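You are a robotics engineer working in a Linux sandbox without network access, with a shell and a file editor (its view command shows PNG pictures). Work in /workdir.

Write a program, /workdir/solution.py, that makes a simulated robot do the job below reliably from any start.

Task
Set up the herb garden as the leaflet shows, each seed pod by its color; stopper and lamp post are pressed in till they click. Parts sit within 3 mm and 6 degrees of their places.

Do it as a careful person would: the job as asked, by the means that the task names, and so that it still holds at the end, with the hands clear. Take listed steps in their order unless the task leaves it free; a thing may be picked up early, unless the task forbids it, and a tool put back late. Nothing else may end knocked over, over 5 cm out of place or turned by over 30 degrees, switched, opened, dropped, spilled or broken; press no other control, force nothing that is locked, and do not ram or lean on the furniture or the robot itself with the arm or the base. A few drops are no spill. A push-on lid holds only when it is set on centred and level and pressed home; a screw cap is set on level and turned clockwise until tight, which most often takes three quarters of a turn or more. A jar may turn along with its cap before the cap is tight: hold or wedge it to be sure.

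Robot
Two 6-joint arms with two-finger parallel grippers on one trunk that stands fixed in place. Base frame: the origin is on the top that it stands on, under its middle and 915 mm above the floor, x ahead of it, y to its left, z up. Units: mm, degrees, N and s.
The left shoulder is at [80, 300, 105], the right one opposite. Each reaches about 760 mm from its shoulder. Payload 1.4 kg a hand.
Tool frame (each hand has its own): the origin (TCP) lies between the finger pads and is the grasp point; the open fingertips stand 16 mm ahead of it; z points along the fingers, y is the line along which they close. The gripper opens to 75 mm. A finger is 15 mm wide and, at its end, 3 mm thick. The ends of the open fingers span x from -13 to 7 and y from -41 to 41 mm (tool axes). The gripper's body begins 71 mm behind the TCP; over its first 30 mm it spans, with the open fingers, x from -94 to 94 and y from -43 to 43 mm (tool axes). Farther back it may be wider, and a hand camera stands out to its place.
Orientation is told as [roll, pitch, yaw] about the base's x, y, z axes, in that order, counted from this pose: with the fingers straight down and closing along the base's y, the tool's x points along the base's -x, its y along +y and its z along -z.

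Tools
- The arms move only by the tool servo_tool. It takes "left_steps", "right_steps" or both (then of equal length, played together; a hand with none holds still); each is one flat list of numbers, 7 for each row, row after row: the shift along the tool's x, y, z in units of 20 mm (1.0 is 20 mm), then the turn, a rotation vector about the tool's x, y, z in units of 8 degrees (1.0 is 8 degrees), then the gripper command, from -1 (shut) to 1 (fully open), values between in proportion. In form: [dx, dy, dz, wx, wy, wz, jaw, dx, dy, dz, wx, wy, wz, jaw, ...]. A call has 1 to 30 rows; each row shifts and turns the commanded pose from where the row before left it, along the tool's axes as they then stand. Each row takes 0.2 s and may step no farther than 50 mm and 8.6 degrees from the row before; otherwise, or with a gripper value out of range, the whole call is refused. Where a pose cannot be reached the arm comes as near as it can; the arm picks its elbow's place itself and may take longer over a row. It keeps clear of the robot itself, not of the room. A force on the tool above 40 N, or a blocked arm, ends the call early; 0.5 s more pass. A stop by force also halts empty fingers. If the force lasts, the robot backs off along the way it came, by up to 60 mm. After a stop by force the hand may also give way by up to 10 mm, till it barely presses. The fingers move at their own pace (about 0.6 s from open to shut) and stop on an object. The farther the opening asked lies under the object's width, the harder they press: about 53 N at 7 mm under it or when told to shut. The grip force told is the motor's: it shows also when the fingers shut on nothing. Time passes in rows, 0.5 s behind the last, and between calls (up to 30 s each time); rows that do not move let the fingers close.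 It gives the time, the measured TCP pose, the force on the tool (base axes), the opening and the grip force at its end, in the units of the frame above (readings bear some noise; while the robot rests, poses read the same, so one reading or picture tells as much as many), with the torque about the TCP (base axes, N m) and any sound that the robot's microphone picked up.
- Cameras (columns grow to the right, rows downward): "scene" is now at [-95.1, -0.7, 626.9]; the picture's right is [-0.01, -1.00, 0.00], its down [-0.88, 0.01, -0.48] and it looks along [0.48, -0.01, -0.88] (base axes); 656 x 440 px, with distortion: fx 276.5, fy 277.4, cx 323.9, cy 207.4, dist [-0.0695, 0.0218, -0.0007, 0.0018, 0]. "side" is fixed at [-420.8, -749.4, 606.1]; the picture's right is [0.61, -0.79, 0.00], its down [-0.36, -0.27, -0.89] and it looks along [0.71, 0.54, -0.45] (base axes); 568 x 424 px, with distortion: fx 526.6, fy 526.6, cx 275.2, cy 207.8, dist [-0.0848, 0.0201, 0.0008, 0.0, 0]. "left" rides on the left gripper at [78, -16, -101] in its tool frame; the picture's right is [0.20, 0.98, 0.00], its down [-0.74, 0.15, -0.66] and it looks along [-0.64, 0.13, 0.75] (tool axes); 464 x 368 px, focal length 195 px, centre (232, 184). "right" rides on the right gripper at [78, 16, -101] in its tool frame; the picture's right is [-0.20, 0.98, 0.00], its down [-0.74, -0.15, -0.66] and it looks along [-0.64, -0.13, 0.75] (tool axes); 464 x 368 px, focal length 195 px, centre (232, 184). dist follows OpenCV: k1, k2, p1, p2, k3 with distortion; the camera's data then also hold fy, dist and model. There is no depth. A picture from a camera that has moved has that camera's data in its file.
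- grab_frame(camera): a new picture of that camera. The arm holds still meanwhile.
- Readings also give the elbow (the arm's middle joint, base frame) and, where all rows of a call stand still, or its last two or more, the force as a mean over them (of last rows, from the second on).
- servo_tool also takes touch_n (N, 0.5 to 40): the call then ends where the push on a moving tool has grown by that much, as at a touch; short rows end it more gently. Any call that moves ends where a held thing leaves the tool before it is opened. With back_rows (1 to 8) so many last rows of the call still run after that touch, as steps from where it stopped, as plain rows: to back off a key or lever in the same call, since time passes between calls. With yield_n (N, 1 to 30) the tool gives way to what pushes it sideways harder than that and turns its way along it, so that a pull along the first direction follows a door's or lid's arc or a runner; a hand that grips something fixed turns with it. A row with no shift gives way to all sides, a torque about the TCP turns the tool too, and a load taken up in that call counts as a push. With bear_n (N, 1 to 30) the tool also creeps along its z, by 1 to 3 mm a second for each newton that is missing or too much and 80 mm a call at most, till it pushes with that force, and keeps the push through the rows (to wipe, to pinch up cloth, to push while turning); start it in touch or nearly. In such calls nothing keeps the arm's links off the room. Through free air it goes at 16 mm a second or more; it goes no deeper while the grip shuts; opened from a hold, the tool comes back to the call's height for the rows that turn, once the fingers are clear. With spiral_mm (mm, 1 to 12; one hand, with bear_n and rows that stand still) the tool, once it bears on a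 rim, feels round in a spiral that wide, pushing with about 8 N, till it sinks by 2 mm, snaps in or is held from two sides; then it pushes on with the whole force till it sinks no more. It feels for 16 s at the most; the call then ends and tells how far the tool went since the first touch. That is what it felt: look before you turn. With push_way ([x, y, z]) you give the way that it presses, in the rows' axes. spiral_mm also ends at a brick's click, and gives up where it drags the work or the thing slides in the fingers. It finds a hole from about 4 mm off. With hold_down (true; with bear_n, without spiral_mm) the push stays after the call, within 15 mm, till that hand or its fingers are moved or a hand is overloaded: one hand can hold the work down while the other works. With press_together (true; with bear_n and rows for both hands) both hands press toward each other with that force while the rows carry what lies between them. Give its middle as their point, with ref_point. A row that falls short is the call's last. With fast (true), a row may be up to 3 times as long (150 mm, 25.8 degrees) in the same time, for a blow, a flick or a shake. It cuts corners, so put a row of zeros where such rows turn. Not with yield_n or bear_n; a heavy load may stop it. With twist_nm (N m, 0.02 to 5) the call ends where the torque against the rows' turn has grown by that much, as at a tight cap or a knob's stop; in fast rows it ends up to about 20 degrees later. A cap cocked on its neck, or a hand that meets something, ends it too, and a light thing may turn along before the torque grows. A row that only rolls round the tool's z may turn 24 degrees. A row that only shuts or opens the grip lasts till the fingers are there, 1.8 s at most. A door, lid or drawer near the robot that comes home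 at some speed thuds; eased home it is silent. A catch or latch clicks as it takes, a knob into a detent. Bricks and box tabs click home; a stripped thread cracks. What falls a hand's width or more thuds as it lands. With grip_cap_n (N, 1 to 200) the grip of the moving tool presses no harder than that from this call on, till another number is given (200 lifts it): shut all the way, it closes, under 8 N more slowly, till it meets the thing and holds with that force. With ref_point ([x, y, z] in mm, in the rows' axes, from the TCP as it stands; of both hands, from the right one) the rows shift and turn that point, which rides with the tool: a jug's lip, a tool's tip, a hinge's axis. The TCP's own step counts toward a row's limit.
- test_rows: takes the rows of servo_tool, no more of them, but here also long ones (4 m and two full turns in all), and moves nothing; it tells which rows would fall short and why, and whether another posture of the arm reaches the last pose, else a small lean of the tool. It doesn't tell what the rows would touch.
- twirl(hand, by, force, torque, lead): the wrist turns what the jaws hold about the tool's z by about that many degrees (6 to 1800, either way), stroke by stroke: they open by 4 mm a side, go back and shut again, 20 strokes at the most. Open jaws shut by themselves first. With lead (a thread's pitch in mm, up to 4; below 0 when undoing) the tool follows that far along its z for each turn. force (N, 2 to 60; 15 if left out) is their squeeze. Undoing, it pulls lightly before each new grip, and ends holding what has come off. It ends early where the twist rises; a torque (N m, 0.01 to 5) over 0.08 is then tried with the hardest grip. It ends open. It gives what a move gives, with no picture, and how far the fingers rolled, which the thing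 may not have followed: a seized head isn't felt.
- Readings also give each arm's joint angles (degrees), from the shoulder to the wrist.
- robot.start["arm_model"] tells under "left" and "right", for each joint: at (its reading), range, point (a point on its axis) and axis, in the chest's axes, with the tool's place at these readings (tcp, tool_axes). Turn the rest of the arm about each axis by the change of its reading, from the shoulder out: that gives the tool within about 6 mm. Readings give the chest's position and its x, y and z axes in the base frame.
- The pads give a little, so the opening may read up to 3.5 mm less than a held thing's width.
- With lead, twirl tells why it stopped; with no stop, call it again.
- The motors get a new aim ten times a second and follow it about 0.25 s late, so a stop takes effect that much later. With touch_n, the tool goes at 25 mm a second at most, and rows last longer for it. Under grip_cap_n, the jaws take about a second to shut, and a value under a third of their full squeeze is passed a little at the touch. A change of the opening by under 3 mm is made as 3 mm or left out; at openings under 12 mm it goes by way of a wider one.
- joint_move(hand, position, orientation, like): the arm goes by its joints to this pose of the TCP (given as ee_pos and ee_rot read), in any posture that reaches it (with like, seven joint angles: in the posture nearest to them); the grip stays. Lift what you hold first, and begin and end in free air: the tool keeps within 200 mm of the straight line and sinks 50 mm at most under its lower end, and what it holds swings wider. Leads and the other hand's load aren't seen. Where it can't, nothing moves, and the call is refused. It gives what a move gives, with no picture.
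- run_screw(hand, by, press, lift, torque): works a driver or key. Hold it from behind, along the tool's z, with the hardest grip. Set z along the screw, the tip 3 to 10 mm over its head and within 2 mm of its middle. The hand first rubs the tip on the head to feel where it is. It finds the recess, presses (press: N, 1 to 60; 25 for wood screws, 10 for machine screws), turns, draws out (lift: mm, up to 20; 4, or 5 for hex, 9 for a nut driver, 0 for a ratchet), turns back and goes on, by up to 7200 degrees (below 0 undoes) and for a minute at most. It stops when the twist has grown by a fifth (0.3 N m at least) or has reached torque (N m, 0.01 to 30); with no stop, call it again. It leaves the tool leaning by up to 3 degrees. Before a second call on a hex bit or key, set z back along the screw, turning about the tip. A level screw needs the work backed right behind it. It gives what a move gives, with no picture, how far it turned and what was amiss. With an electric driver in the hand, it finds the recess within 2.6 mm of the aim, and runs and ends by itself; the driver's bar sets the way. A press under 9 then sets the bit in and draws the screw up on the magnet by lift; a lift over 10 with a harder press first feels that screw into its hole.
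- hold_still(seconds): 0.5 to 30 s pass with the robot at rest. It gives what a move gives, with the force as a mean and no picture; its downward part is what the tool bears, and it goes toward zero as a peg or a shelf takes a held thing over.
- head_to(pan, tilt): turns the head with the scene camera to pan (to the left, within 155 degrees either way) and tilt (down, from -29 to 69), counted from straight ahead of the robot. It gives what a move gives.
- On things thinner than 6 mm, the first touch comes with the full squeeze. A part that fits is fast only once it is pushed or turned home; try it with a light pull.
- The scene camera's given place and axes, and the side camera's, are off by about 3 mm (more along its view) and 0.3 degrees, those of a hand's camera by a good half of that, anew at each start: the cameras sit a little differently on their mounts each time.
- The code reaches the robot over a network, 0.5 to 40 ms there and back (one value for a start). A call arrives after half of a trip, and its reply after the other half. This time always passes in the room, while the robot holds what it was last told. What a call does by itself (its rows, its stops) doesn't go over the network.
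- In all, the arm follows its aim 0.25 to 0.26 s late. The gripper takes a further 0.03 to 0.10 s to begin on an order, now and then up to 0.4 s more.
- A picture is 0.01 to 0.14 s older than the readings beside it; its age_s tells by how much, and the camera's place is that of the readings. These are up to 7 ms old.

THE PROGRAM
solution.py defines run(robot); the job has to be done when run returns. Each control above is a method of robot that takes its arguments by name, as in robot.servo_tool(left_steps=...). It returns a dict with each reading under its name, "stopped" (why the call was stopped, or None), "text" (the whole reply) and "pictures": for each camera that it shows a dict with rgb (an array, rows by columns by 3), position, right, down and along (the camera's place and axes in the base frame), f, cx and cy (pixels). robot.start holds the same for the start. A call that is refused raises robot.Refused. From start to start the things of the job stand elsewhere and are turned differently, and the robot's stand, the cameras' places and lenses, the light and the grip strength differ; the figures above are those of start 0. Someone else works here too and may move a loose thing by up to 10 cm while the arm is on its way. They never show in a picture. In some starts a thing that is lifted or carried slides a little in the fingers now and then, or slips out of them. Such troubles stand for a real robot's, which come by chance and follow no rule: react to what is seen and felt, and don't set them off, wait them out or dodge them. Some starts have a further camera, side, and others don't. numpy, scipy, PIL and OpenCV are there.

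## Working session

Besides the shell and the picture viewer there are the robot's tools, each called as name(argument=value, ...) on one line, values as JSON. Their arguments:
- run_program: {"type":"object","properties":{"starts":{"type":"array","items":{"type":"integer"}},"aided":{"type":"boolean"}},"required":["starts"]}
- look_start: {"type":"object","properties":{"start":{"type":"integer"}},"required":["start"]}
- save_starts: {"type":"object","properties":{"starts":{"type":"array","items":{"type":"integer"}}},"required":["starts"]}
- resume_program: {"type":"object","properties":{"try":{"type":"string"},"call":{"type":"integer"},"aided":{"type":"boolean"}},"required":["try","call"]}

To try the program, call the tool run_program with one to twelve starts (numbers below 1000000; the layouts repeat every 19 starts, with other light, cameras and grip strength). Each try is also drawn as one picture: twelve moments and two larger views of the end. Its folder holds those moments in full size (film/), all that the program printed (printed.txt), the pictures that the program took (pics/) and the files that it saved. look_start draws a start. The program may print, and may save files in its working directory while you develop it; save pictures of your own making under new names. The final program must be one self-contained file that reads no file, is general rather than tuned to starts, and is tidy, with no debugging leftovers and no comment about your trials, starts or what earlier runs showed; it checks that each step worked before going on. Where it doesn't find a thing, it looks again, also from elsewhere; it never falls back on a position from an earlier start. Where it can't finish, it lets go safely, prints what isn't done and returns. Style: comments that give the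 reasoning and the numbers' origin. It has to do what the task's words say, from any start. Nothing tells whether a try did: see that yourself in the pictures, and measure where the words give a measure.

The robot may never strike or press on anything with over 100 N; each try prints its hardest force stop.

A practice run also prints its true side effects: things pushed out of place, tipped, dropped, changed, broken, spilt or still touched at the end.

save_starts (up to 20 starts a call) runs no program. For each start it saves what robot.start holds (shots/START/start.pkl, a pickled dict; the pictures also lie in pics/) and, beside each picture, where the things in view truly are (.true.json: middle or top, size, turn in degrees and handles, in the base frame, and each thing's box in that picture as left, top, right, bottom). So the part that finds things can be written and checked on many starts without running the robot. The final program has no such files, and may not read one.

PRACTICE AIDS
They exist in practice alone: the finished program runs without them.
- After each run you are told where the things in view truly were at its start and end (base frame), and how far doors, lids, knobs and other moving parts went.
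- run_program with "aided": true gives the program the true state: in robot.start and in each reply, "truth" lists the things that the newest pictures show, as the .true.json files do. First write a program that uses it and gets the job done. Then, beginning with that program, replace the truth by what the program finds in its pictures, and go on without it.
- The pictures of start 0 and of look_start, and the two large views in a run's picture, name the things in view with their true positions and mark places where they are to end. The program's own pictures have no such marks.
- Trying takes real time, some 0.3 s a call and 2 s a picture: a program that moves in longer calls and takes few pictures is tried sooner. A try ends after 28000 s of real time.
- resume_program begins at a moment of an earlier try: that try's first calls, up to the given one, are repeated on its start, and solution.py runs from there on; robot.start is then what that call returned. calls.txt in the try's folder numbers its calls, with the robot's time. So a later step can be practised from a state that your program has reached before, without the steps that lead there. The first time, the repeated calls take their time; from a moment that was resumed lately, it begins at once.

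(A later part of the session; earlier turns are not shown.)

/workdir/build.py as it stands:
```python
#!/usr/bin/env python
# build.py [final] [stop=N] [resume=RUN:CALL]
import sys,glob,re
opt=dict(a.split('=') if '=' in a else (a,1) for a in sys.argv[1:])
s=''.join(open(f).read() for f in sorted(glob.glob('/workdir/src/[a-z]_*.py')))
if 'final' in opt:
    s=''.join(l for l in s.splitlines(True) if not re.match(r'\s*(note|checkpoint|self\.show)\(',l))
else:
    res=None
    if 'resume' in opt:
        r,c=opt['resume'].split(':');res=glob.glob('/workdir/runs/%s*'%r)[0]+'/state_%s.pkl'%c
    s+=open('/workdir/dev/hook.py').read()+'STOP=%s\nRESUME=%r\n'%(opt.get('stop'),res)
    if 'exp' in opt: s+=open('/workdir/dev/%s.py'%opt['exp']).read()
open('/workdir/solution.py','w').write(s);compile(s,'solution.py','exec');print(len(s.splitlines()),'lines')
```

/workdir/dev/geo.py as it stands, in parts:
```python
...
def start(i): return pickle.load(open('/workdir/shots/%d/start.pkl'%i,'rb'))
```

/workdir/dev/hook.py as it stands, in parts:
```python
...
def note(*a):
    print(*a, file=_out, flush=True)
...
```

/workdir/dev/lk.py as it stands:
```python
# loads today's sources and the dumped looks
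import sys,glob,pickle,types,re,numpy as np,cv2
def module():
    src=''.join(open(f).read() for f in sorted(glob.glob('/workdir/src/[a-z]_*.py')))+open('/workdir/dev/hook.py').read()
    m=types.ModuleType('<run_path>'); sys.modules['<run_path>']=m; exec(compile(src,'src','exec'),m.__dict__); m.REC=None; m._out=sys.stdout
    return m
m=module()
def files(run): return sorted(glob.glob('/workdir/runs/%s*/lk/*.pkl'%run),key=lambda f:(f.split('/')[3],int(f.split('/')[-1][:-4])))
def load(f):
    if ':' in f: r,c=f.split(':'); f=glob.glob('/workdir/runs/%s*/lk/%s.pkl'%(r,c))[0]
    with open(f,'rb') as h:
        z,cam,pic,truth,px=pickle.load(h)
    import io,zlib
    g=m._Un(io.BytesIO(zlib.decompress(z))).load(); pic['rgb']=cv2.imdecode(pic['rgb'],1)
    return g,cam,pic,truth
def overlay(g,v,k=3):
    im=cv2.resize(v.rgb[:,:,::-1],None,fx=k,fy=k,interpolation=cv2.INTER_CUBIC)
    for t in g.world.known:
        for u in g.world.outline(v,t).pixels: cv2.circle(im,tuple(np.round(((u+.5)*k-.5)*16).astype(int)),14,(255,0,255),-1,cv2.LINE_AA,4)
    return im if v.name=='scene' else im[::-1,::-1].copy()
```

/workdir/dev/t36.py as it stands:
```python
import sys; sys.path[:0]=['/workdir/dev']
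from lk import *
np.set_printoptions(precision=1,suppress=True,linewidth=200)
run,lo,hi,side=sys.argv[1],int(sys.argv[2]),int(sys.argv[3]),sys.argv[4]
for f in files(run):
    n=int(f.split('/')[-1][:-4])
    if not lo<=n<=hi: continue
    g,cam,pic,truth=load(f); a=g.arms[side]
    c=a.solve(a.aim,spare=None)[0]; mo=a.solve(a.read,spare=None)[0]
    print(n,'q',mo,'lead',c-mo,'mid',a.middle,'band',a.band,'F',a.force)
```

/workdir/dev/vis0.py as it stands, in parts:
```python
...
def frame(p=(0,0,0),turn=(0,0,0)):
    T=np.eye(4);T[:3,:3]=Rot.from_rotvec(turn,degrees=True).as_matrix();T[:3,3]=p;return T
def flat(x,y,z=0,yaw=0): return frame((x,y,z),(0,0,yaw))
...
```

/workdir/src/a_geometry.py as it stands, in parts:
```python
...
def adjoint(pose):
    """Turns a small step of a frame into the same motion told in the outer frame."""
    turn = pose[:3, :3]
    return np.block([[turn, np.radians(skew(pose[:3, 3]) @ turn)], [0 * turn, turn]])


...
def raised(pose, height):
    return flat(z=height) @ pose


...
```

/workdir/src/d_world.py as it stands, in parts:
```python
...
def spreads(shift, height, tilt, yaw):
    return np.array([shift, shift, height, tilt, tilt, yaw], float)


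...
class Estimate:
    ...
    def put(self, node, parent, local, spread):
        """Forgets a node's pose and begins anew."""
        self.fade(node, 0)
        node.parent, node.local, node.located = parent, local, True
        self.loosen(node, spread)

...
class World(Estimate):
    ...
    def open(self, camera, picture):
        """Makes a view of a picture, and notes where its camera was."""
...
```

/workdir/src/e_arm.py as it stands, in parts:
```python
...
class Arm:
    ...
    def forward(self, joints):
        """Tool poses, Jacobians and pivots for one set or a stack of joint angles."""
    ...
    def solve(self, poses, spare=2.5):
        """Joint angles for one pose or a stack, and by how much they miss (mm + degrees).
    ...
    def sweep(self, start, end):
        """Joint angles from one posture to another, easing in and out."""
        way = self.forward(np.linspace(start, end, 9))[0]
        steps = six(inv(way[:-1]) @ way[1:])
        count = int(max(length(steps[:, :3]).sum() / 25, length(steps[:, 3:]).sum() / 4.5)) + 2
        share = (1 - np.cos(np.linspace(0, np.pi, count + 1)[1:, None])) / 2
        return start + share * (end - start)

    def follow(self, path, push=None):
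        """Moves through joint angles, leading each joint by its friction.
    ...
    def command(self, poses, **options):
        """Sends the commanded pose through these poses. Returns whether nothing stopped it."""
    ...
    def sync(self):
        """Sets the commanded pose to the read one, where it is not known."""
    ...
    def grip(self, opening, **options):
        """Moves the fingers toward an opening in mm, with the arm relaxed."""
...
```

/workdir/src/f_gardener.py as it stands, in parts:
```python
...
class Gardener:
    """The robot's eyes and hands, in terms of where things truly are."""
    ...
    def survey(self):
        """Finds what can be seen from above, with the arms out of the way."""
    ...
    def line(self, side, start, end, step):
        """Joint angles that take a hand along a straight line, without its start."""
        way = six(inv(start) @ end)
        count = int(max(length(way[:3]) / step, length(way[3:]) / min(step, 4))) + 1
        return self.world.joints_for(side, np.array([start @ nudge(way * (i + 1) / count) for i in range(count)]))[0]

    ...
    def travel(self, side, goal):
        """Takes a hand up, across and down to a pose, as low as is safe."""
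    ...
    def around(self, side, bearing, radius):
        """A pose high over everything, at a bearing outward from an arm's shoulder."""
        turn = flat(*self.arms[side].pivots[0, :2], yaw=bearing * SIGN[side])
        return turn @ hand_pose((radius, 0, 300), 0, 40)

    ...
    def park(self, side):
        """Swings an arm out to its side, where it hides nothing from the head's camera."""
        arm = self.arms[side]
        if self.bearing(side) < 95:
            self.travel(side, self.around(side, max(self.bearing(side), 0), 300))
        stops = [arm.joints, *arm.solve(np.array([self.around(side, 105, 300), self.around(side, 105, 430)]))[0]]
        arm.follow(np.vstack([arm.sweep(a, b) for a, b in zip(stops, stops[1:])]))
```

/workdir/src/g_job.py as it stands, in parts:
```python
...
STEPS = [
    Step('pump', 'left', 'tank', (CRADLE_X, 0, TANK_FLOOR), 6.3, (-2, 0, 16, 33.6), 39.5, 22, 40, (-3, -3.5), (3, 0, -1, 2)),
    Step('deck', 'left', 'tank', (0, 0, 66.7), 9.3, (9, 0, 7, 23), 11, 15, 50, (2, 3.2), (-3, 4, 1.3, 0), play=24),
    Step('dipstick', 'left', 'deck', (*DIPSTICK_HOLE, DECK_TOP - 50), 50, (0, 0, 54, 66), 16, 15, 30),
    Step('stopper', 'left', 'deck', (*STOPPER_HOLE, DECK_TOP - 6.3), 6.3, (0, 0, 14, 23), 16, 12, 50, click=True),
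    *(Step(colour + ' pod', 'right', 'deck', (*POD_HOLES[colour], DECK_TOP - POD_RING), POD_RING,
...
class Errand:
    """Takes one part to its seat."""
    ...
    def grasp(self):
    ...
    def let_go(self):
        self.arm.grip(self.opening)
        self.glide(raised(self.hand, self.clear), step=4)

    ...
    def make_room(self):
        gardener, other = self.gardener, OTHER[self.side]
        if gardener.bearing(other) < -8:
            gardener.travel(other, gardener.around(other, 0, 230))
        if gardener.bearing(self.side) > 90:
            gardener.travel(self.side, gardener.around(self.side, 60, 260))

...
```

```bash
cd /workdir/dev; cat > plot.py <<'E'
import numpy as np, cv2
def panel(x,y,c=None,xl=None,yl=None,title='',w=260,h=190):
    im=np.full((h,w,3),255,np.uint8); x=np.asarray(x,float); y=np.asarray(y,float)
    xl=xl or (x.min(),x.max()); yl=yl or (y.min(),y.max())
    X=lambda v:int((v-xl[0])/(xl[1]-xl[0]+1e-9)*(w-10)+5); Y=lambda v:int(h-5-(v-yl[0])/(yl[1]-yl[0]+1e-9)*(h-10))
    for v in range(int(np.ceil(yl[0])),int(yl[1])+1,max(1,int((yl[1]-yl[0])/10))): cv2.line(im,(0,Y(v)),(w,Y(v)),(120,120,120) if v==0 else (225,225,225))
    c=np.zeros(len(x)) if c is None else (np.asarray(c,float)-np.min(c))/(np.ptp(c)+1e-9)
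    col=cv2.applyColorMap((c*255).astype(np.uint8)[:,None],cv2.COLORMAP_JET)[:,0]
    for a,b,k in zip(x,y,col): cv2.circle(im,(X(a),Y(b)),2,tuple(int(v) for v in k),-1)
    cv2.putText(im,'%s x%.0f..%.0f'%(title,*xl),(3,11),0,.36,(0,0,0)); cv2.rectangle(im,(0,0),(w-1,h-1),(0,0,0))
    return im
def sheet(rows,f='/workdir/v/a.png'): cv2.imwrite(f,np.vstack([np.hstack(r) for r in rows]))
E
cat > t37.py <<'E'
import sys; sys.path[:0]=['/workdir/dev']
from lk import *
from plot import *
runs=['030_start20','030_start3','030_start4','030_start31']
rows=[];ALL={}
for r,run in enumerate(runs):
    D={'left':[],'right':[]}
    for f in files(run):
        if f.split('/')[3]!=run: continue
        g,cam,pic,truth=load(f)
        if cam=='scene': continue
        a=g.arms[cam]
        if abs(a.push).max()>0: continue
        c=a.solve(a.aim,spare=None)[0]; mo=a.solve(a.read,spare=None)[0]
        piv=a.forward(mo)[2]; reach=np.linalg.norm((piv[5]-piv[0])[:2])
        D[cam].append(np.r_[mo,c-mo,reach,a.middle])
    for s,side in enumerate(D):
        d=np.array(D[side]); ALL[run,side]=d
        rows.append([panel(d[:,2],d[:,6+j],d[:,3],(30,120),(-5,5),'%s %s j%d'%(run[4:],side,j),250,150) for j in range(6)])
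sheet(rows); pickle.dump(ALL,open('leads.pkl','wb'))
E
time python t37.py
```

```text
Traceback (most recent call last):
  File "/workdir/dev/t37.py", line 19, in <module>
    rows.append([panel(d[:,2],d[:,6+j],d[:,3],(30,120),(-5,5),'%s %s j%d'%(run[4:],side,j),250,150) for j in range(6)])
                       ~^^^^^
IndexError: too many indices for array: array is 1-dimensional, but 2 were indexed

real	0m1.816s
user	0m1.786s
sys	0m0.121s
```

```bash
cd /workdir/dev; sed -i "s/        d=np.array(D\[side\]); ALL\[run,side\]=d/        if not D[side]: continue\n        d=np.array(D[side]); ALL[run,side]=d/" t37.py; sed -i "s/runs=\[.*/runs=['030_start20','030_start21','030_start4','030_start31']/" t37.py; python t37.py && echo ok
```

```text
ok
```

View /workdir/v/a.png

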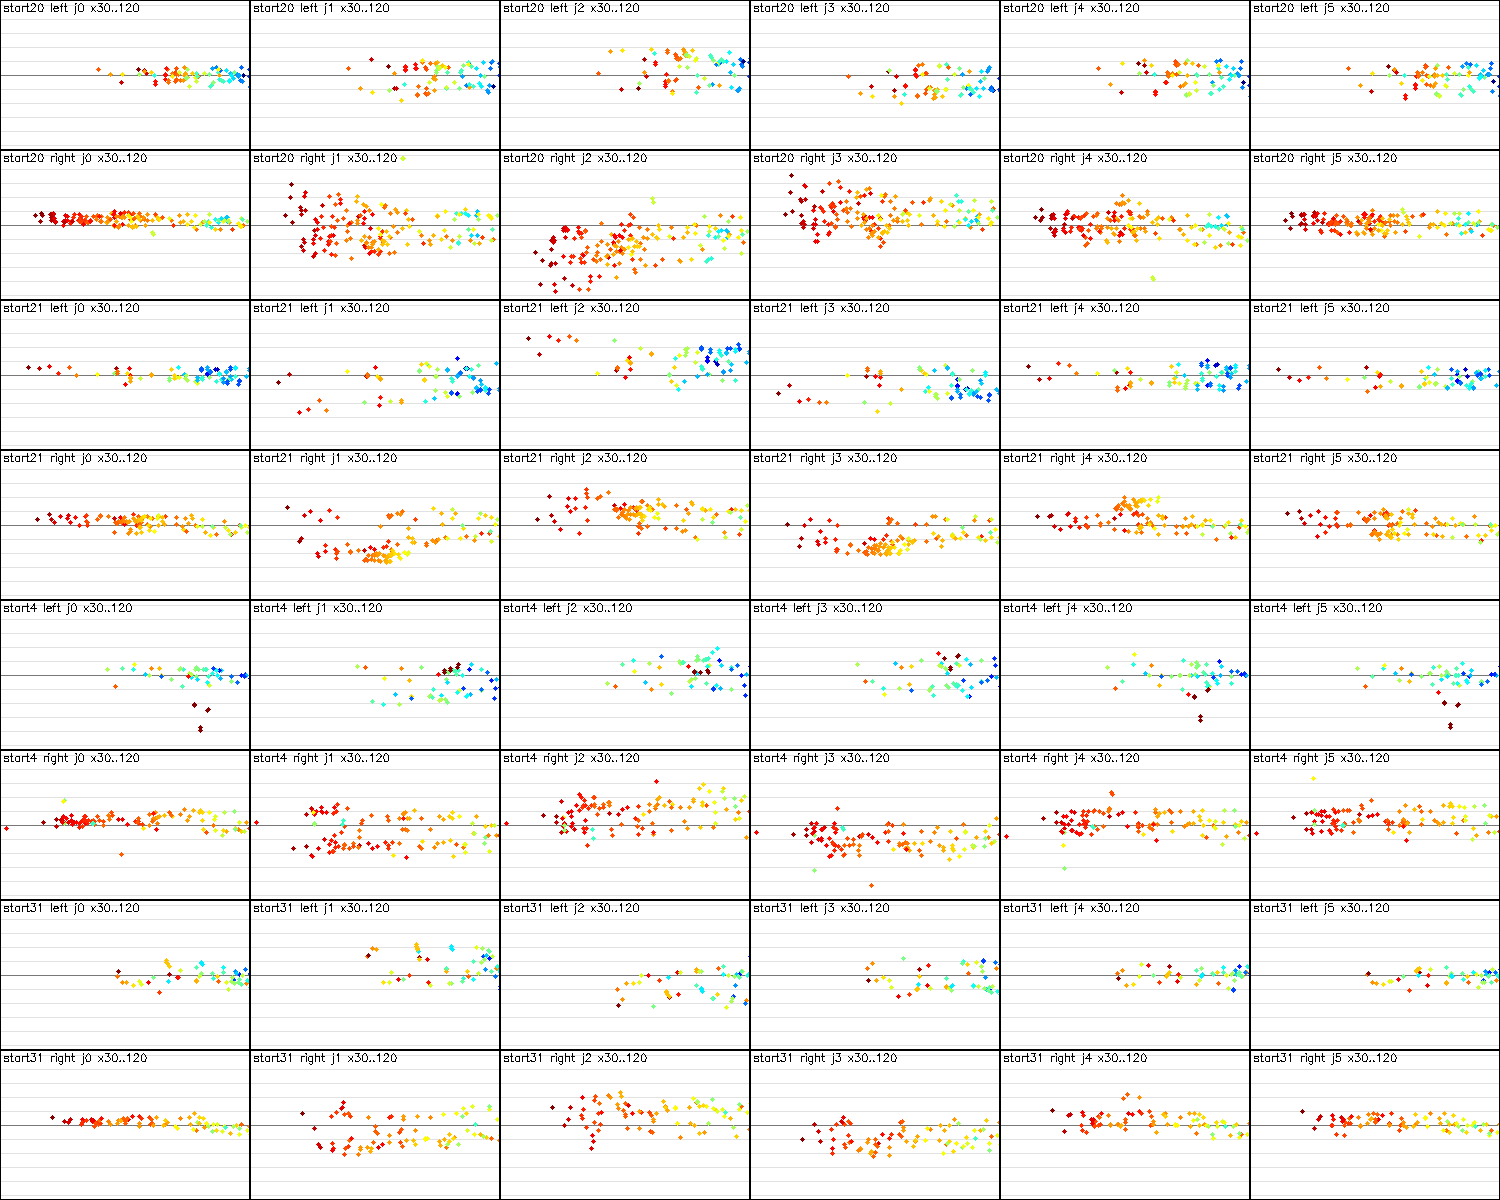

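```bash
cd /workdir/dev; cat > t38.py <<'E'
import sys; sys.path[:0]=['/workdir/dev']
from lk import *
np.set_printoptions(precision=2,suppress=True,linewidth=200)
g=load(files('030_start20')[5])[0]
for run in ['031_start20','031_start3','031_start31','031_start4']:
    R,LOG=pickle.load(open('/workdir/runs/%s/R.pkl'%run,'rb'))
    for side in ('left','right'):
        a=g.arms[side]; L=[l for l in LOG if l[0]==side]
        C=np.array([l[1] for l in L]); M=np.array([l[2] for l in L])
        lead=(C-M)[1:]; d=np.diff(M,axis=0); M=M[1:]
        pose,J,piv=a.forward(M)
        A=[];y=[];jj=[]
        for i in range(len(M)):
            if M[i,2]<38 or abs(lead[i]).max()>6 or L[i+1][5]>12: continue
            T=m.adjoint(m.frame(-(pose[i,:3,3]-[300,0,120])))  # twist about a point at the tank, told at the TCP
            B=np.linalg.solve(J[i],T); Bt=np.linalg.solve(J[i],np.kron(np.eye(2),pose[i,:3,:3]))
            grav=np.zeros(6)
            for j in (1,2,3): grav[j]=np.linalg.norm((pose[i,:3,3]-piv[i,j])[:2])/400
            for j in range(6):
                if abs(d[i,j])>.3:
                    e=np.eye(6)[j]; A.append(np.r_[e*np.sign(d[i,j]),e,B[j],Bt[j],(e*grav)[1:4],(e*grav*np.sign(d[i,j]))[1:4]]); y.append(lead[i,j]); jj.append(j)
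        A=np.array(A);y=np.array(y);jj=np.array(jj)
        print(run,side,len(y))
        for name,cols in (('joint',np.r_[0:12]),('base',np.r_[0:6,12:18]),('tool',np.r_[0:6,18:24]),('joint+grav',np.r_[0:12,24:27]),('base+grav',np.r_[0:6,12:18,24:27]),('base+gravband',np.r_[0:6,12:18,24:30]),('j+base',np.r_[0:18])):
            w=np.ones(len(y))
            for _ in range(5):
                X=A[:,cols]*w[:,None]; p=np.linalg.solve(X.T@X+1e-2*np.eye(len(cols)),X.T@(y*w)); r=y-A[:,cols]@p; w=1/np.sqrt(1+(r/.4)**2)
            print('   %-14s'%name,np.array([np.median(abs(r[jj==j]))*1.48 for j in range(6)]),p[6:] if 'base' in name and name!='j+base' else p[:6] if name=='joint' else '')
E
python t38.py
```

```text
031_start20 left 350
   joint          [0.14 0.38 0.24 0.24 0.13 0.15] [0.28 0.83 0.79 0.68 0.64 0.55]
   base           [0.14 0.35 0.26 0.21 0.15 0.17] [ 1.2   0.18  0.23 -0.11 -0.06  0.03]
   tool           [0.15 0.36 0.25 0.22 0.12 0.14] 
   joint+grav     [0.14 0.24 0.25 0.24 0.13 0.15] 
   base+grav      [0.14 0.3  0.24 0.22 0.15 0.15] [ 0.94  0.39 -0.03  0.04  0.15  0.04 -0.31  0.43 -2.81]
   base+gravband  [0.14 0.2  0.25 0.21 0.15 0.16] [ 0.94  0.45  1.24 -0.04  0.02  0.05 -0.    0.57 -2.75  1.31 -0.12 -2.39]
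   j+base         [0.12 0.28 0.23 0.21 0.11 0.17] 
031_start20 right 233
   joint          [0.06 0.23 0.41 0.33 0.04 0.15] [0.3  1.13 0.91 0.68 0.63 0.53]
   base           [0.08 0.25 0.38 0.29 0.03 0.18] [ 0.42  0.02  1.78  0.2  -0.08 -0.1 ]
   tool           [0.07 0.24 0.37 0.32 0.05 0.14] 
   joint+grav     [0.06 0.23 0.44 0.33 0.04 0.15] 
   base+grav      [0.06 0.19 0.39 0.28 0.13 0.15] [ 0.36  0.47 -1.26 -0.05  0.28 -0.06 -0.71 -0.42  0.01]
   base+gravband  [0.06 0.25 0.38 0.27 0.07 0.18] [ 0.61  0.53 -0.09  0.13  0.06 -0.09 -0.03 -0.55  0.79  1.33  1.94  0.86]
   j+base         [0.09 0.22 0.35 0.25 0.04 0.21] 
031_start3 left 331
   joint          [0.11 0.3  0.3  0.25 0.17 0.2 ] [0.32 1.02 0.82 0.65 0.5  0.52]
   base           [0.1  0.3  0.32 0.24 0.15 0.18] [ 0.73 -0.02  1.32 -0.15 -0.15 -0.02]
   tool           [0.11 0.26 0.33 0.26 0.17 0.18] 
   joint+grav     [0.11 0.23 0.3  0.25 0.17 0.2 ] 
   base+grav      [0.13 0.27 0.32 0.26 0.17 0.18] [ 0.89 -0.31 -0.47  0.03  0.09 -0.04 -0.51  0.03 -0.18]
   base+gravband  [0.12 0.24 0.3  0.26 0.17 0.19] [ 1.01 -0.41 -0.28 -0.03  0.01 -0.03 -0.3  -0.07  0.22  1.59  0.2   1.24]
   j+base         [0.12 0.3  0.28 0.24 0.17 0.19] 
031_start3 right 254
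   joint          [0.13 0.32 0.41 0.3  0.11 0.18] [0.29 1.16 0.77 0.87 0.44 0.38]
   base           [0.14 0.28 0.43 0.29 0.12 0.19] [-0.22 -1.16  2.16  0.15 -0.22 -0.01]
   tool           [0.13 0.27 0.41 0.33 0.21 0.17] 
   joint+grav     [0.13 0.32 0.42 0.3  0.11 0.18] 
   base+grav      [0.12 0.28 0.42 0.29 0.15 0.16] [-0.1  -0.95 -0.69 -0.15  0.08 -0.01 -0.52 -0.08  0.01]
   base+gravband  [0.12 0.23 0.43 0.29 0.15 0.16] [-0.17 -1.   -0.63 -0.18  0.11 -0.   -0.43  0.02 -0.42  1.09 -0.22  0.04]
   j+base         [0.12 0.27 0.4  0.29 0.11 0.16] 
031_start31 left 378
   joint          [0.16 0.36 0.36 0.26 0.18 0.22] [0.3  1.03 0.72 0.69 0.53 0.48]
   base           [0.19 0.4  0.4  0.25 0.19 0.19] [ 0.09 -0.39  0.48 -0.03 -0.2   0.09]
   tool           [0.18 0.34 0.36 0.27 0.14 0.21] 
   joint+grav     [0.16 0.25 0.34 0.26 0.18 0.22] 
   base+grav      [0.19 0.31 0.4  0.26 0.11 0.19] [ 0.24 -0.46 -1.95  0.21  0.08  0.09 -0.54 -0.13 -0.07]
   base+gravband  [0.2  0.23 0.39 0.24 0.17 0.18] [ 0.37 -0.63 -0.55 -0.02 -0.17  0.1  -0.02 -0.33  0.8   1.73  0.15  1.07]
   j+base         [0.18 0.37 0.36 0.25 0.17 0.2 ] 
031_start31 right 310
   joint          [0.09 0.41 0.5  0.32 0.19 0.19] [0.3  1.2  0.77 0.9  0.69 0.5 ]
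   base           [0.06 0.36 0.52 0.31 0.15 0.21] [-0.67 -0.19  2.1   0.15 -0.48 -0.04]
   tool           [0.05 0.35 0.48 0.33 0.21 0.21] 
   joint+grav     [0.09 0.33 0.5  0.31 0.19 0.19] 
   base+grav      [0.07 0.37 0.51 0.31 0.17 0.21] [-0.55 -0.05  0.73  0.01 -0.34 -0.04 -0.27 -0.02  0.08]
   base+gravband  [0.07 0.36 0.53 0.3  0.16 0.22] [-0.39  0.14  0.96  0.11 -0.43 -0.04 -0.02 -0.11  1.05  1.55  1.16  2.18]
   j+base         [0.07 0.36 0.5  0.31 0.15 0.19] 
031_start4 left 374
   joint          [0.12 0.31 0.34 0.26 0.19 0.2 ] [0.3  1.07 0.73 0.86 0.62 0.42]
   base           [0.14 0.31 0.33 0.28 0.16 0.21] [-0.6  -0.21 -1.41  0.09 -0.08  0.01]
   tool           [0.15 0.32 0.35 0.28 0.19 0.2 ] 
   joint+grav     [0.12 0.17 0.33 0.26 0.19 0.2 ] 
   base+grav      [0.15 0.31 0.33 0.28 0.16 0.22] [-1.31  0.41 -2.31  0.31  0.2   0.02 -0.21  0.11 -2.71]
   base+gravband  [0.14 0.2  0.33 0.28 0.2  0.22] [-1.12  0.28 -2.03  0.19  0.05  0.03 -0.07 -0.19 -1.16  1.86 -1.49 -0.47]
   j+base         [0.15 0.26 0.33 0.27 0.2  0.23] 
031_start4 right 291
   joint          [0.14 0.2  0.39 0.27 0.12 0.11] [0.27 1.17 0.85 0.54 0.58 0.54]
   base           [0.13 0.21 0.41 0.3  0.2  0.09] [ 0.01  0.65  3.39  0.37 -0.31 -0.04]
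   tool           [0.13 0.26 0.38 0.28 0.12 0.11] 
   joint+grav     [0.14 0.2  0.4  0.27 0.12 0.11] 
   base+grav      [0.13 0.18 0.44 0.31 0.1  0.11] [ 0.36  1.09  0.52  0.08 -0.04 -0.02 -0.57  0.09  0.79]
   base+gravband  [0.12 0.16 0.44 0.3  0.1  0.12] [ 0.09  0.74  1.27  0.02  0.01 -0.01 -0.49  0.43 -0.65  1.13  2.19 -1.79]
   j+base         [0.11 0.26 0.43 0.31 0.11 0.1 ] 
```

```bash
cd /workdir; grep -n joint_move runs/030_start20/calls.txt runs/030_start21/calls.txt runs/030_start4/calls.txt| tr '\n' ';'; echo; grep -n 'text:' runs/030_start20/out.txt | cut -c1-260 | head -20; python dev/t36.py 030_start20 250 330 right | cut -c1-170 | head -40
```

```text
runs/030_start20/calls.txt:1:1 0.8 s joint_move;runs/030_start20/calls.txt:5:5 12.8 s joint_move;runs/030_start20/calls.txt:25:25 61.0 s joint_move;runs/030_start20/calls.txt:31:31 74.7 s joint_move;runs/030_start21/calls.txt:1:1 0.8 s joint_move;runs/030_start21/calls.txt:5:5 12.9 s joint_move;runs/030_start4/calls.txt:1:1 0.8 s joint_move;runs/030_start4/calls.txt:5:5 12.8 s joint_move;runs/030_start4/calls.txt:620:620 1165.4 s joint_move;runs/030_start4/calls.txt:624:624 1168.0 s joint_move;runs/030_start4/calls.txt:626:626 1169.5 s joint_move;runs/030_start4/calls.txt:631:631 1176.9 s joint_move;
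36:      text: stopped in row 5 (left hand): the held thing left the tool; the commanded pose is now the measured one
378:      text: heard: snap
981:      text: heard: snap
250 q [-105.4   21.2   42.9   76.    89.4   -0.5] lead [-0.   0.8 -0.7  0.6 -0.2 -0.1] mid [ 0.  0.  0. -0.  0.  0.] band [0.5 0.9 0.8 0.7 0.8 0.6] F [ 1.4  5.8 -6.7]
262 q [-21.  -21.7 123.3  62.9  81.3 -31.6] lead [ 0.7 -0.8  0.3 -0.2 -1.3 -0.3] mid [ 0.   0.2 -0.2 -0.   0.   0.1] band [0.5 0.7 0.6 0.7 0.8 0.5] F [ 2.4 -1.7  2.5]
264 q [-21.5 -18.8 130.7  54.6  78.1 -34.2] lead [ 0.4 -0.1  0.3 -0.  -1.4 -0. ] mid [ 0.   0.  -0.2  0.2 -0.2  0.2] band [0.5 0.6 0.6 0.6 0.9 0.5] F [ 0.3 -0.   1.9]
270 q [-21.3 -18.7 134.5  50.7  78.1 -33.5] lead [ 0.1 -0.2 -0.2  0.3 -0.5  0. ] mid [ 0.   0.  -0.2  0.2 -0.4  0.2] band [0.5 0.6 0.7 0.5 1.1 0.5] F [0.3 0.7 0.8]
272 q [-21.2 -19.9 127.   59.7  78.4 -33.5] lead [-0.  -0.7 -1.5  1.3 -0.7  0.1] mid [ 0.   0.  -0.4  0.3 -0.4  0.2] band [0.5 0.6 0.8 0.7 1.1 0.5] F [-0.1 -0.5 -3.5]
275 q [56.1 41.  44.1 82.  97.3 33.9] lead [ 0.7  0.2 -2.5  1.   0.5  0.6] mid [ 0.   0.2 -0.5  0.5 -0.4  0.2] band [0.5 0.5 0.7 0.5 1.1 0.5] F [3.1 2.9 2.9]
277 q [56.2 41.1 47.3 79.  97.4 34.1] lead [ 0.8  0.7 -1.1  0.1  0.6  0.7] mid [ 0.   0.2 -0.7  0.6 -0.4  0.2] band [0.5 0.5 0.5 0.5 1.1 0.5] F [0.7 0.4 2. ]
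279 q [56.3 38.9 52.5 75.4 97.7 34.1] lead [ 0.7  0.4 -0.2 -1.2  0.5  0.7] mid [ 0.   0.2 -0.7  0.6 -0.4  0.2] band [0.5 0.5 0.5 0.5 1.1 0.5] F [3.7 4.6 7.9]
282 q [56.3 41.9 41.4 83.  97.9 34. ] lead [ 0.7  0.7 -2.   0.7  0.6  0.3] mid [ 0.1  0.4 -0.9  0.7 -0.4  0.2] band [0.5 0.4 0.4 0.4 1.1 0.5] F [1.4 0.8 2. ]
284 q [56.4 41.3 48.2 78.4 96.6 34.2] lead [ 0.8 -1.1 -0.9 -0.2 -0.6  0.7] mid [ 0.1  0.2 -1.   0.6 -0.4  0.2] band [0.5 0.5 0.3 0.5 1.1 0.5] F [5.6 7.4 5.3]
286 q [56.6 38.3 53.5 74.4 97.3 34.1] lead [ 0.6  0.1 -0.3 -1.2  0.8  0.3] mid [ 0.1  0.2 -1.   0.6 -0.4  0.2] band [0.5 0.5 0.3 0.5 1.1 0.5] F [3.5 5.8 6.9]
289 q [56.3 41.1 43.3 81.8 97.8 34.1] lead [ 0.3  2.  -4.2  2.3  0.4 -0.2] mid [ 0.1  0.4 -1.2  0.8 -0.4  0.2] band [0.5 0.6 0.5 0.6 1.1 0.5] F [-4.9 -7.7 -4.1]
291 q [56.3 41.  48.6 77.6 96.8 34.2] lead [ 0.2 -1.3 -1.1  0.  -0.8  0.8] mid [ 0.1  0.2 -1.3  0.7 -0.4  0.2] band [0.5 0.7 0.4 0.6 1.1 0.5] F [5.  7.8 4.3]
293 q [56.3 38.4 53.6 73.6 97.2 34.2] lead [ 0.3 -0.3 -0.4 -0.7  0.9  0.9] mid [ 0.1  0.2 -1.3  0.7 -0.4  0.2] band [0.5 0.7 0.4 0.6 1.1 0.5] F [2.8 5.5 5.3]
296 q [56.6 39.6 48.1 77.4 98.5 34.2] lead [ 0.8 -1.8 -1.2  0.2  0.8  0.8] mid [ 0.2  0.  -1.4  0.8 -0.4  0.2] band [0.6 0.9 0.3 0.6 1.1 0.5] F [5.6 8.  3.3]
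298 q [57.3 36.5 55.9 71.2 99.7 34.3] lead [ 0.7 -1.8 -1.   0.2  0.6  0.8] mid [ 0.2 -0.2 -1.4  0.8 -0.4  0.2] band [0.6 1.  0.3 0.6 1.1 0.5] F [5.3 7.2 2.8]
300 q [57.2 35.8 60.2 67.6 98.7 34.3] lead [ 0.3 -2.2 -0.4 -0.1 -0.9  0.2] mid [ 0.2 -0.2 -1.4  0.8 -0.4  0.2] band [0.6 1.  0.3 0.6 1.1 0.5] F [4.3 7.4 2.5]
303 q [57.3 32.9 70.1 58.6 99.3 34. ] lead [ 0.8 -1.1 -0.7 -0.  -0.3  0.3] mid [ 0.2 -0.2 -1.4  0.8 -0.4  0.2] band [0.6 1.  0.3 0.6 1.1 0.5] F [4.6 5.8 3.8]
307 q [57.1 33.1 64.5 63.9 99.  34.1] lead [ 0.4  1.1 -2.6  1.7 -0.2  0.2] mid [ 0.2 -0.2 -1.5  0.9 -0.4  0.2] band [0.6 1.  0.5 0.7 1.1 0.5] F [-4.2 -6.9 -3. ]
310 q [-45.8  -7.3 110.6  62.6  76.  -43.1] lead [-0.3 -1.1  0.7 -0.2 -1.4 -0.3] mid [ 0.2 -0.2 -1.3  0.7 -0.4  0.2] band [0.6 1.  0.6 0.7 1.1 0.5] F [ 3.2 -2.2  1.9]
312 q [-46.9  -5.6 118.4  53.9  75.1 -44. ] lead [-0.1  0.6  0.5  0.  -1.4 -0.4] mid [ 0.2 -0.2 -1.1  0.8 -0.4  0.2] band [0.6 0.9 0.7 0.7 1.1 0.5] F [0.8 0.9 2.1]
318 q [-46.8  -5.  123.   49.7  75.4 -44. ] lead [ 0.3 -0.1 -0.8  0.8 -0.5  0.2] mid [ 0.2 -0.2 -0.7  0.7 -0.4  0.2] band [0.6 0.9 1.  0.8 1.1 0.5] F [-0.3  0.2 -0.6]
320 q [-46.6  -6.3 114.3  59.7  75.5 -44. ] lead [ 0.2 -1.4 -0.7  0.7 -0.5  0.2] mid [ 0.2 -0.2 -0.6  0.5 -0.4  0.2] band [0.6 0.9 0.8 0.7 1.1 0.5] F [-0.3 -0.6 -3.2]
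323 q [48.4 23.7 71.3 73.8 98.7 40.5] lead [ 0.7 -1.6 -0.9  0.3  0.5  0.8] mid [ 0.2 -0.4 -0.7  0.7 -0.4  0.2] band [0.6 1.  0.7 0.6 1.1 0.5] F [4.9 5.  2.9]
325 q [48.8 23.7 73.6 71.8 99.1 41.3] lead [ 0.7 -1.9  0.1 -0.5  0.6  0.6] mid [ 0.2 -0.4 -0.7  0.5 -0.4  0.2] band [0.6 1.  0.7 0.7 1.1 0.5] F [4.2 4.6 2.1]
327 q [48.4 22.4 77.2 68.7 98.9 41.3] lead [ 0.4 -1.   0.7 -1.6 -0.3  0.3] mid [ 0.2 -0.4 -0.7  0.5 -0.4  0.2] band [0.6 1.  0.7 0.7 1.1 0.5] F [3.2 4.  6. ]
330 q [48.8 23.5 70.9 73.8 99.6 41.5] lead [ 1.   0.5 -0.8  0.4  0.9  0.8] mid [ 0.2 -0.4 -0.7  0.7 -0.3  0.2] band [0.6 1.  0.7 0.6 1.2 0.5] F [ 0.3 -0.3  1.9]
```

```bash
cd /workdir; cat > dev/expE.py <<'E'

def _run(robot):
    g = Gardener(robot); side = 'right'; arm = g.arms[side]
    def lead(): return arm.solve(arm.aim, spare=None)[0] - arm.solve(arm.read, spare=None)[0]
    def probe(tag):
        q = arm.joints.copy(); L = []; F = []
        for s in (1, -1):
            arm.command(arm.forward(np.linspace(q - s * 4, q, 5))[0]); L.append(lead()); F.append(arm.force)
            if s == 1: arm.command(arm.forward(np.linspace(q, q + 4, 3))[0])
        mid = np.mean(L, 0); J = arm.forward(q)[1]
        note(tag, 'q', q, 'mid', mid, 'band', (L[0] - L[1]) / 2, 'cart', J @ mid, 'F', np.mean(F, 0))
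    arm.sync(); probe('start'); g.park(side); probe('parked')
    g.travel(side, g.around(side, 60, 260)); probe('around')
    far = arm.forward(np.array([56.1, 41, 44.1, 82, 97.3, 33.9]))[0]; far = raised(far, 40)
    near = raised(arm.forward(np.array([-21, -21.7, 123.3, 62.9, 81.3, -31.6]))[0], 60)
    go = lambda p: arm.follow(arm.sweep(arm.joints, arm.solve(p)[0]))
    for i in range(2):
        go(near); probe('near'); go(far); probe('far')
    arm.sync(); probe('far synced'); go(near); probe('near'); arm.sync(); probe('near synced'); go(far); probe('far')
    for i in range(6):
        go(near); go(far)
    probe('far later'); go(near); probe('near later')
E
python build.py exp=expE
```

```text
1691 lines
```

run_program(starts=[20,21], aided=true)

```text
start 20: the program ran to its end; ended at 190 s after 68 calls; force stops 0; side effects: none; picture: runs/032_start20/film.png
truly, at the start (base frame, mm): herb garden tank middle [315.0, 49.0, 38.0], turned -92.0 degrees; water pump middle [379.0, 249.0, 32.0], turned -89.0 degrees; pod deck middle [263.0, 347.0, 21.0], turned -89.0 degrees; basil seed pod middle [250.0, -423.0, 33.0], turned -93.0 degrees; clear dome middle [319.0, -306.0, 23.0], turned -93.0 degrees; chili seed pod middle [243.0, -543.0, 33.0], turned -93.0 degrees; clear dome middle [315.0, -366.0, 23.0], turned -93.0 degrees; dill seed pod middle [256.0, -303.0, 33.0], turned -93.0 degrees; clear dome middle [312.0, -426.0, 23.0], turned -93.0 degrees; thyme seed pod middle [253.0, -363.0, 33.0], turned -93.0 degrees; clear dome middle [309.0, -486.0, 23.0], turned -93.0 degrees; mint seed pod middle [246.0, -483.0, 33.0], turned -93.0 degrees; clear dome middle [306.0, -546.0, 23.0], turned -93.0 degrees; orange dipstick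 middle [376.0, 389.0, 42.0], turned -89.0 degrees; grow lamp hood middle [420.0, -432.0, 26.0], turned -93.0 degrees; teal filler stopper middle [378.0, 324.0, 21.0], turned -89.0 degrees
truly, at the end (base frame, mm): herb garden tank middle [315.0, 49.0, 38.0], turned -92.0 degrees; water pump middle [379.0, 249.0, 32.0], turned -89.0 degrees; pod deck middle [263.0, 347.0, 21.0], turned -89.0 degrees; basil seed pod middle [250.0, -423.0, 33.0], turned -93.0 degrees; clear dome middle [319.0, -306.0, 23.0], turned -93.0 degrees; chili seed pod middle [243.0, -543.0, 33.0], turned -93.0 degrees; clear dome middle [315.0, -366.0, 23.0], turned -93.0 degrees; dill seed pod middle [256.0, -303.0, 33.0], turned -93.0 degrees; clear dome middle [312.0, -426.0, 23.0], turned -93.0 degrees; thyme seed pod middle [253.0, -363.0, 33.0], turned -93.0 degrees; clear dome middle [309.0, -486.0, 23.0], turned -93.0 degrees; mint seed pod middle [246.0, -483.0, 33.0], turned -93.0 degrees; clear dome middle [306.0, -546.0, 23.0], turned -93.0 degrees; orange dipstick middle [376.0, 389.0, 42.0], turned -89.0 degrees; grow lamp hood middle [420.0, -432.0, 26.0], turned -93.0 degrees; teal filler stopper middle [378.0, 324.0, 21.0], turned -89.0 degrees
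calls 68 real 320 cpu 1

start 21: the program ran to its end; ended at 189 s after 70 calls; force stops 0; side effects: none; picture: runs/032_start21/film.png
truly, at the start (base frame, mm): herb garden tank middle [305.0, 37.0, 38.0], turned -101.0 degrees; water pump middle [310.0, 249.0, 32.0], turned -101.0 degrees; pod deck middle [217.0, 368.0, 21.0], turned -101.0 degrees; basil seed pod middle [246.0, -432.0, 33.0], turned -85.0 degrees; clear dome middle [297.0, -307.0, 23.0], turned -85.0 degrees; chili seed pod middle [257.0, -552.0, 33.0], turned -85.0 degrees; clear dome middle [303.0, -367.0, 23.0], turned -85.0 degrees; dill seed pod middle [235.0, -313.0, 33.0], turned -85.0 degrees; clear dome middle [308.0, -426.0, 23.0], turned -85.0 degrees; thyme seed pod middle [240.0, -372.0, 33.0], turned -85.0 degrees; clear dome middle [314.0, -486.0, 23.0], turned -85.0 degrees; mint seed pod middle [251.0, -492.0, 33.0], turned -85.0 degrees; clear dome middle [320.0, -546.0, 23.0], turned -85.0 degrees; orange dipstick middle [336.0, 386.0, 42.0], turned -101.0 degrees; grow lamp hood middle [416.0, -416.0, 26.0], turned -85.0 degrees; teal filler stopper middle [324.0, 322.0, 21.0], turned -101.0 degrees
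truly, at the end (base frame, mm): herb garden tank middle [305.0, 37.0, 38.0], turned -101.0 degrees; water pump middle [310.0, 249.0, 32.0], turned -101.0 degrees; pod deck middle [217.0, 368.0, 21.0], turned -101.0 degrees; basil seed pod middle [246.0, -432.0, 33.0], turned -85.0 degrees; clear dome middle [297.0, -307.0, 23.0], turned -85.0 degrees; chili seed pod middle [257.0, -552.0, 33.0], turned -85.0 degrees; clear dome middle [303.0, -367.0, 23.0], turned -85.0 degrees; dill seed pod middle [235.0, -313.0, 33.0], turned -85.0 degrees; clear dome middle [308.0, -426.0, 23.0], turned -85.0 degrees; thyme seed pod middle [240.0, -372.0, 33.0], turned -85.0 degrees; clear dome middle [314.0, -486.0, 23.0], turned -85.0 degrees; mint seed pod middle [251.0, -492.0, 33.0], turned -85.0 degrees; clear dome middle [320.0, -546.0, 23.0], turned -85.0 degrees; orange dipstick middle [336.0, 386.0, 42.0], turned -101.0 degrees; grow lamp hood middle [416.0, -416.0, 26.0], turned -85.0 degrees; teal filler stopper middle [324.0, 322.0, 21.0], turned -101.0 degrees
calls 70 real 331 cpu 1
```

```bash
cd /workdir; cat runs/032_start20/out.txt runs/032_start21/out.txt | grep -v travel | cut -c1-200
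```

```text
start q [-62.4  22.2  79.8  78.1  90.5 -61.5] mid [ 0.1 -0.1 -0.3  0.2  0.   0.1] band [0.2 1.2 0.6 0.6 0.7 0.5] cart [ 0.7 -0.4  2.  -0.3 -0.1 -0. ] F [-0.  -0.1 -0.2]
parked q [-105.4   21.    43.4   75.6   89.4   -0.3] mid [-0.  -0.2 -0.  -0.1  0.  -0. ] band [0.3 1.1 0.2 1.  0.6 0.6] cart [-0.1  0.1  1.8 -0.3  0.1 -0. ] F [-0.2  0.  -0.7]
around q [-58.6 -18.   83.1  74.5  91.5   0.7] mid [ 0.2 -0.1  0.  -0.1  0.1  0.1] band [0.3 0.5 0.6 1.  0.6 0.5] cart [ 0.4  0.3  0.4 -0.1 -0.1 -0. ] F [ 0.3 -0.2  0.1]
near q [-20.7 -19.9 108.1  76.4  81.3 -31.4] mid [-0.3  0.1 -0.1 -0.2 -0.3 -0.1] band [0.2 0.5 0.7 0.8 0.5 0.5] cart [ 1.3 -0.7  0.2  0.1 -0.3 -0.1] F [-0.3  0.1 -0.1]
far q [56.4 39.1 37.8 85.7 97.2 33.7] mid [-0.2 -0.1 -0.2  0.  -0.  -0.2] band [0.3 1.4 0.3 1.  0.7 0.8] cart [ 1.7 -1.   1.2  0.1 -0.1 -0.1] F [-0.2 -0.7 -0.7]
near q [-20.8 -20.  108.5  76.   81.2 -31.4] mid [-0.2  0.1 -0.3 -0.  -0.2 -0.2] band [0.1 0.6 0.7 0.7 0.5 0.6] cart [ 0.8 -0.8  1.1  0.  -0.3 -0. ] F [ 0.2  0.1 -0.1]
far q [56.2 39.2 37.7 85.5 97.2 33.6] mid [-0.3 -0.  -0.5  0.3 -0.  -0.1] band [ 0.3  1.5 -0.1  1.   0.7  0.7] cart [ 1.6 -1.3  2.5  0.2 -0.2 -0.2] F [ 0.1  0.2 -0.3]
      text: right hand out of reach, approached as far as the arm can: row 3 (row 3: joint 4 at its end (1 is at the shoulder); short by 7.0 mm and 2.0 degrees)
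      text: right hand out of reach, approached as far as the arm can: row 1 (row 1: joint 4 at its end (1 is at the shoulder); short by 5.0 mm and 2.0 degrees)
far synced q [56.9 41.  37.8 86.4 98.  34.5] mid [0.1 0.5 0.  0.4 0.3 0.3] band [ 0.   0.6 -0.   0.5  0.3  0.3] cart [-0.6 -0.8 -4.3 -0.9  0.3 -0.3] F [-0.   0.1  0.8]
near q [-21.2 -19.4 108.1  76.1  81.2 -31.7] mid [ 0.  -0.1  0.  -0.3 -0.1  0.1] band [0.4 0.5 0.8 0.7 0.7 0.5] cart [ 0.9  0.1  0.5  0.  -0.4 -0.1] F [ 0.2 -0.  -0.3]
near synced q [-20.7 -18.8 108.9  76.9  82.1 -31.2] mid [ 0.2  0.  -0.2  0.  -0.   0.2] band [0.4 0.3 0.9 0.6 0.7 0.6] cart [ 0.7  0.6  0.7  0.  -0.1 -0. ] F [ 0.1  0.2 -0.1]
far q [55.9 39.6 37.1 85.9 97.1 33.6] mid [ 0.  -0.7  0.3 -0.6  0.1 -0. ] band [0.2 0.9 0.4 0.4 0.6 0.6] cart [ 0.6  0.6  4.2  0.7 -0.6  0. ] F [-1.  -1.5 -2. ]
      text: right hand out of reach, approached as far as the arm can: row 3 (row 3: joint 4 at its end (1 is at the shoulder); short by 7.0 mm and 2.0 degrees)
      text: right hand out of reach, approached as far as the arm can: row 1 (row 1: joint 4 at its end (1 is at the shoulder); short by 5.0 mm and 2.0 degrees)
far later q [56.1 40.2 36.1 86.4 97.4 33.8] mid [0.2 0.7 0.  0.5 0.5 0.3] band [0.2 0.7 0.1 0.4 0.4 0.3] cart [-1.  -0.3 -5.8 -1.2  0.3 -0.2] F [-0.3 -1.   0.1]
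near later q [-21.2 -19.8 108.4  75.8  81.2 -31.6] mid [-0.1 -0.2  0.  -0.1 -0.3  0. ] band [0.2 0.5 0.7 0.7 0.6 0.5] cart [ 0.2  0.7  0.4  0.2 -0.3 -0. ] F [ 0.2  0.1 -0. ]
start q [-62.5  22.4  79.5  78.3  90.5 -61.5] mid [-0.   0.  -0.2  0.   0.1 -0. ] band [0.4 0.9 0.6 0.5 0.6 0.6] cart [-0.1 -0.7  0.7 -0.2 -0.  -0. ] F [-0.1  0.1 -0.2]
parked q [-105.6   20.7   44.1   75.    89.1   -1. ] mid [-0.1 -0.1 -0.4  0.1 -0.1  0. ] band [0.3 1.  0.4 0.9 0.5 0.7] cart [-0.1  0.5  3.1 -0.5  0.  -0. ] F [-0.  -0.2 -0.2]
around q [-58.3 -18.2  83.3  74.2  92.2   1.7] mid [ 0.1 -0.1 -0.  -0.3  0.1  0.2] band [0.3 0.5 0.6 0.9 0.5 0.5] cart [ 0.6 -0.6  0.9 -0.3 -0.2 -0.1] F [ 0.1 -0.1 -0.6]
near q [-21.1 -19.8 108.3  76.4  81.2 -31.6] mid [-0.  -0.1 -0.1 -0.1 -0.1  0.1] band [0.2 0.4 0.9 0.6 0.4 0.4] cart [ 0.4  0.3  0.6  0.1 -0.2 -0.1] F [-0.1 -0.1 -0.1]
far q [56.  39.4 37.5 86.  97.1 33.4] mid [-0.1 -0.1 -0.7  0.4  0.  -0.1] band [0.3 1.3 0.2 1.  0.4 0.6] cart [ 0.4 -0.6  3.9  0.3 -0.3 -0. ] F [ 0.   0.6 -0.5]
near q [-20.4 -19.7 108.3  75.9  81.6 -31. ] mid [-0.1  0.1 -0.2 -0.  -0.   0.1] band [0.4 0.5 0.8 0.7 0.6 0.6] cart [ 0.8 -0.5  0.7 -0.  -0.1 -0.1] F [-0.1 -0.1 -0.5]
      text: right hand out of reach, approached as far as the arm can: row 3 (row 3: joint 4 at its end (1 is at the shoulder); short by 8.0 mm and 2.0 degrees)
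      text: right hand out of reach, approached as far as the arm can: row 1 (row 1: joint 4 at its end (1 is at the shoulder); short by 4.0 mm and 2.0 degrees)
far q [56.2 39.6 37.1 86.2 97.3 33.6] mid [ 0.2  0.8 -0.4  0.7  0.4  0.3] band [0.1 0.5 0.1 0.4 0.3 0.3] cart [-0.9 -0.3 -4.4 -1.   0.3 -0.2] F [ 0.5 -1.   0.6]
      text: right hand out of reach, approached as far as the arm can: row 3 (row 3: joint 4 at its end (1 is at the shoulder); short by 15.0 mm and 4.0 degrees)
      text: right hand out of reach, approached as far as the arm can: row 1 (row 1: joint 4 at its end (1 is at the shoulder); short by 9.0 mm and 3.0 degrees)
far synced q [59.2 40.8 43.1 87.2 99.9 36.4] mid [0.3 0.3 0.5 0.2 0.4 0.3] band [0.2 0.3 0.6 0.1 0.3 0.4] cart [-1.9 -1.  -4.4 -1.   0.2 -0.1] F [ 0.5 -0.1  0.5]
near q [-21.2 -19.7 108.2  76.   81.1 -31.6] mid [ 0.  -0.  -0.1  0.1 -0.1  0. ] band [0.3 0.4 0.8 0.6 0.5 0.5] cart [ 0.2  0.2  0.6  0.  -0.1  0. ] F [-0.4  0.  -0.2]
near synced q [-20.7 -19.2 109.1  76.7  81.6 -31. ] mid [-0.1 -0.  -0.1 -0.1 -0.3 -0.1] band [0.4 0.4 0.9 0.5 0.5 0.6] cart [ 0.9  0.   0.8  0.1 -0.3  0. ] F [-0.2  0.2 -0.5]
      text: right hand out of reach, approached as far as the arm can: row 3 (row 3: joint 4 at its end (1 is at the shoulder); short by 7.0 mm and 2.0 degrees)
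      text: right hand out of reach, approached as far as the arm can: row 1 (row 1: joint 4 at its end (1 is at the shoulder); short by 4.0 mm and 2.0 degrees)
far q [56.2 39.5 37.3 86.2 97.6 33.6] mid [0.3 0.4 0.2 0.3 0.3 0.2] band [0.2 0.5 0.  0.4 0.4 0.4] cart [-1.6 -0.2 -4.1 -0.9  0.3 -0.1] F [ 0.3 -0.7  1. ]
far later q [56.  39.5 37.2 85.9 97.  33.6] mid [-0.1 -0.1 -0.5  0.2  0.1 -0.1] band [ 0.3  1.5 -0.1  1.1  0.5  0.5] cart [ 0.8 -0.5  3.3  0.3 -0.3 -0. ] F [0.4 0.8 0. ]
near later q [-20.8 -20.  108.4  75.8  81.6 -31.5] mid [ 0.1  0.1 -0.3  0.   0.2  0.1] band [0.4 0.5 0.8 0.8 0.5 0.6] cart [ 0.7 -0.5  1.2 -0.2 -0.1 -0.1] F [ 0.2 -0.3 -0.4]
```

```bash
cd /workdir; cat > dev/expF.py <<'E'

def _run(robot):
    g = Gardener(robot); g.survey(); w = g.world
    w.put(w['deck'], w['tank'], flat(0, 0, 66.7), spreads(.1, .1, .1, .1)); w['deck'].located = False
    forces = {0: (12, 18, 25, 35, 53), 1: (20, 25, 30, 40, 53)}
    k = int(robot.start['left_ee_pos'][0] * 10) * 0
    for first, F in ((9, forces[0]), (4, forces[1])):
        for i in range(5):
            e = Errand(g, STEPS[first + i]._replace(squeeze=F[i]))
            e.make_room(); e.grasp(); e.arm.grip(0, grip_cap_n=F[i])
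            note('SQ', e.part.name, e.part.place, F[i], e.arm.width, REC.last['right_grasp_force'])
            e.let_go(); g.done.append(e.part)
E
python build.py exp=expF
```

```text
1681 lines
```

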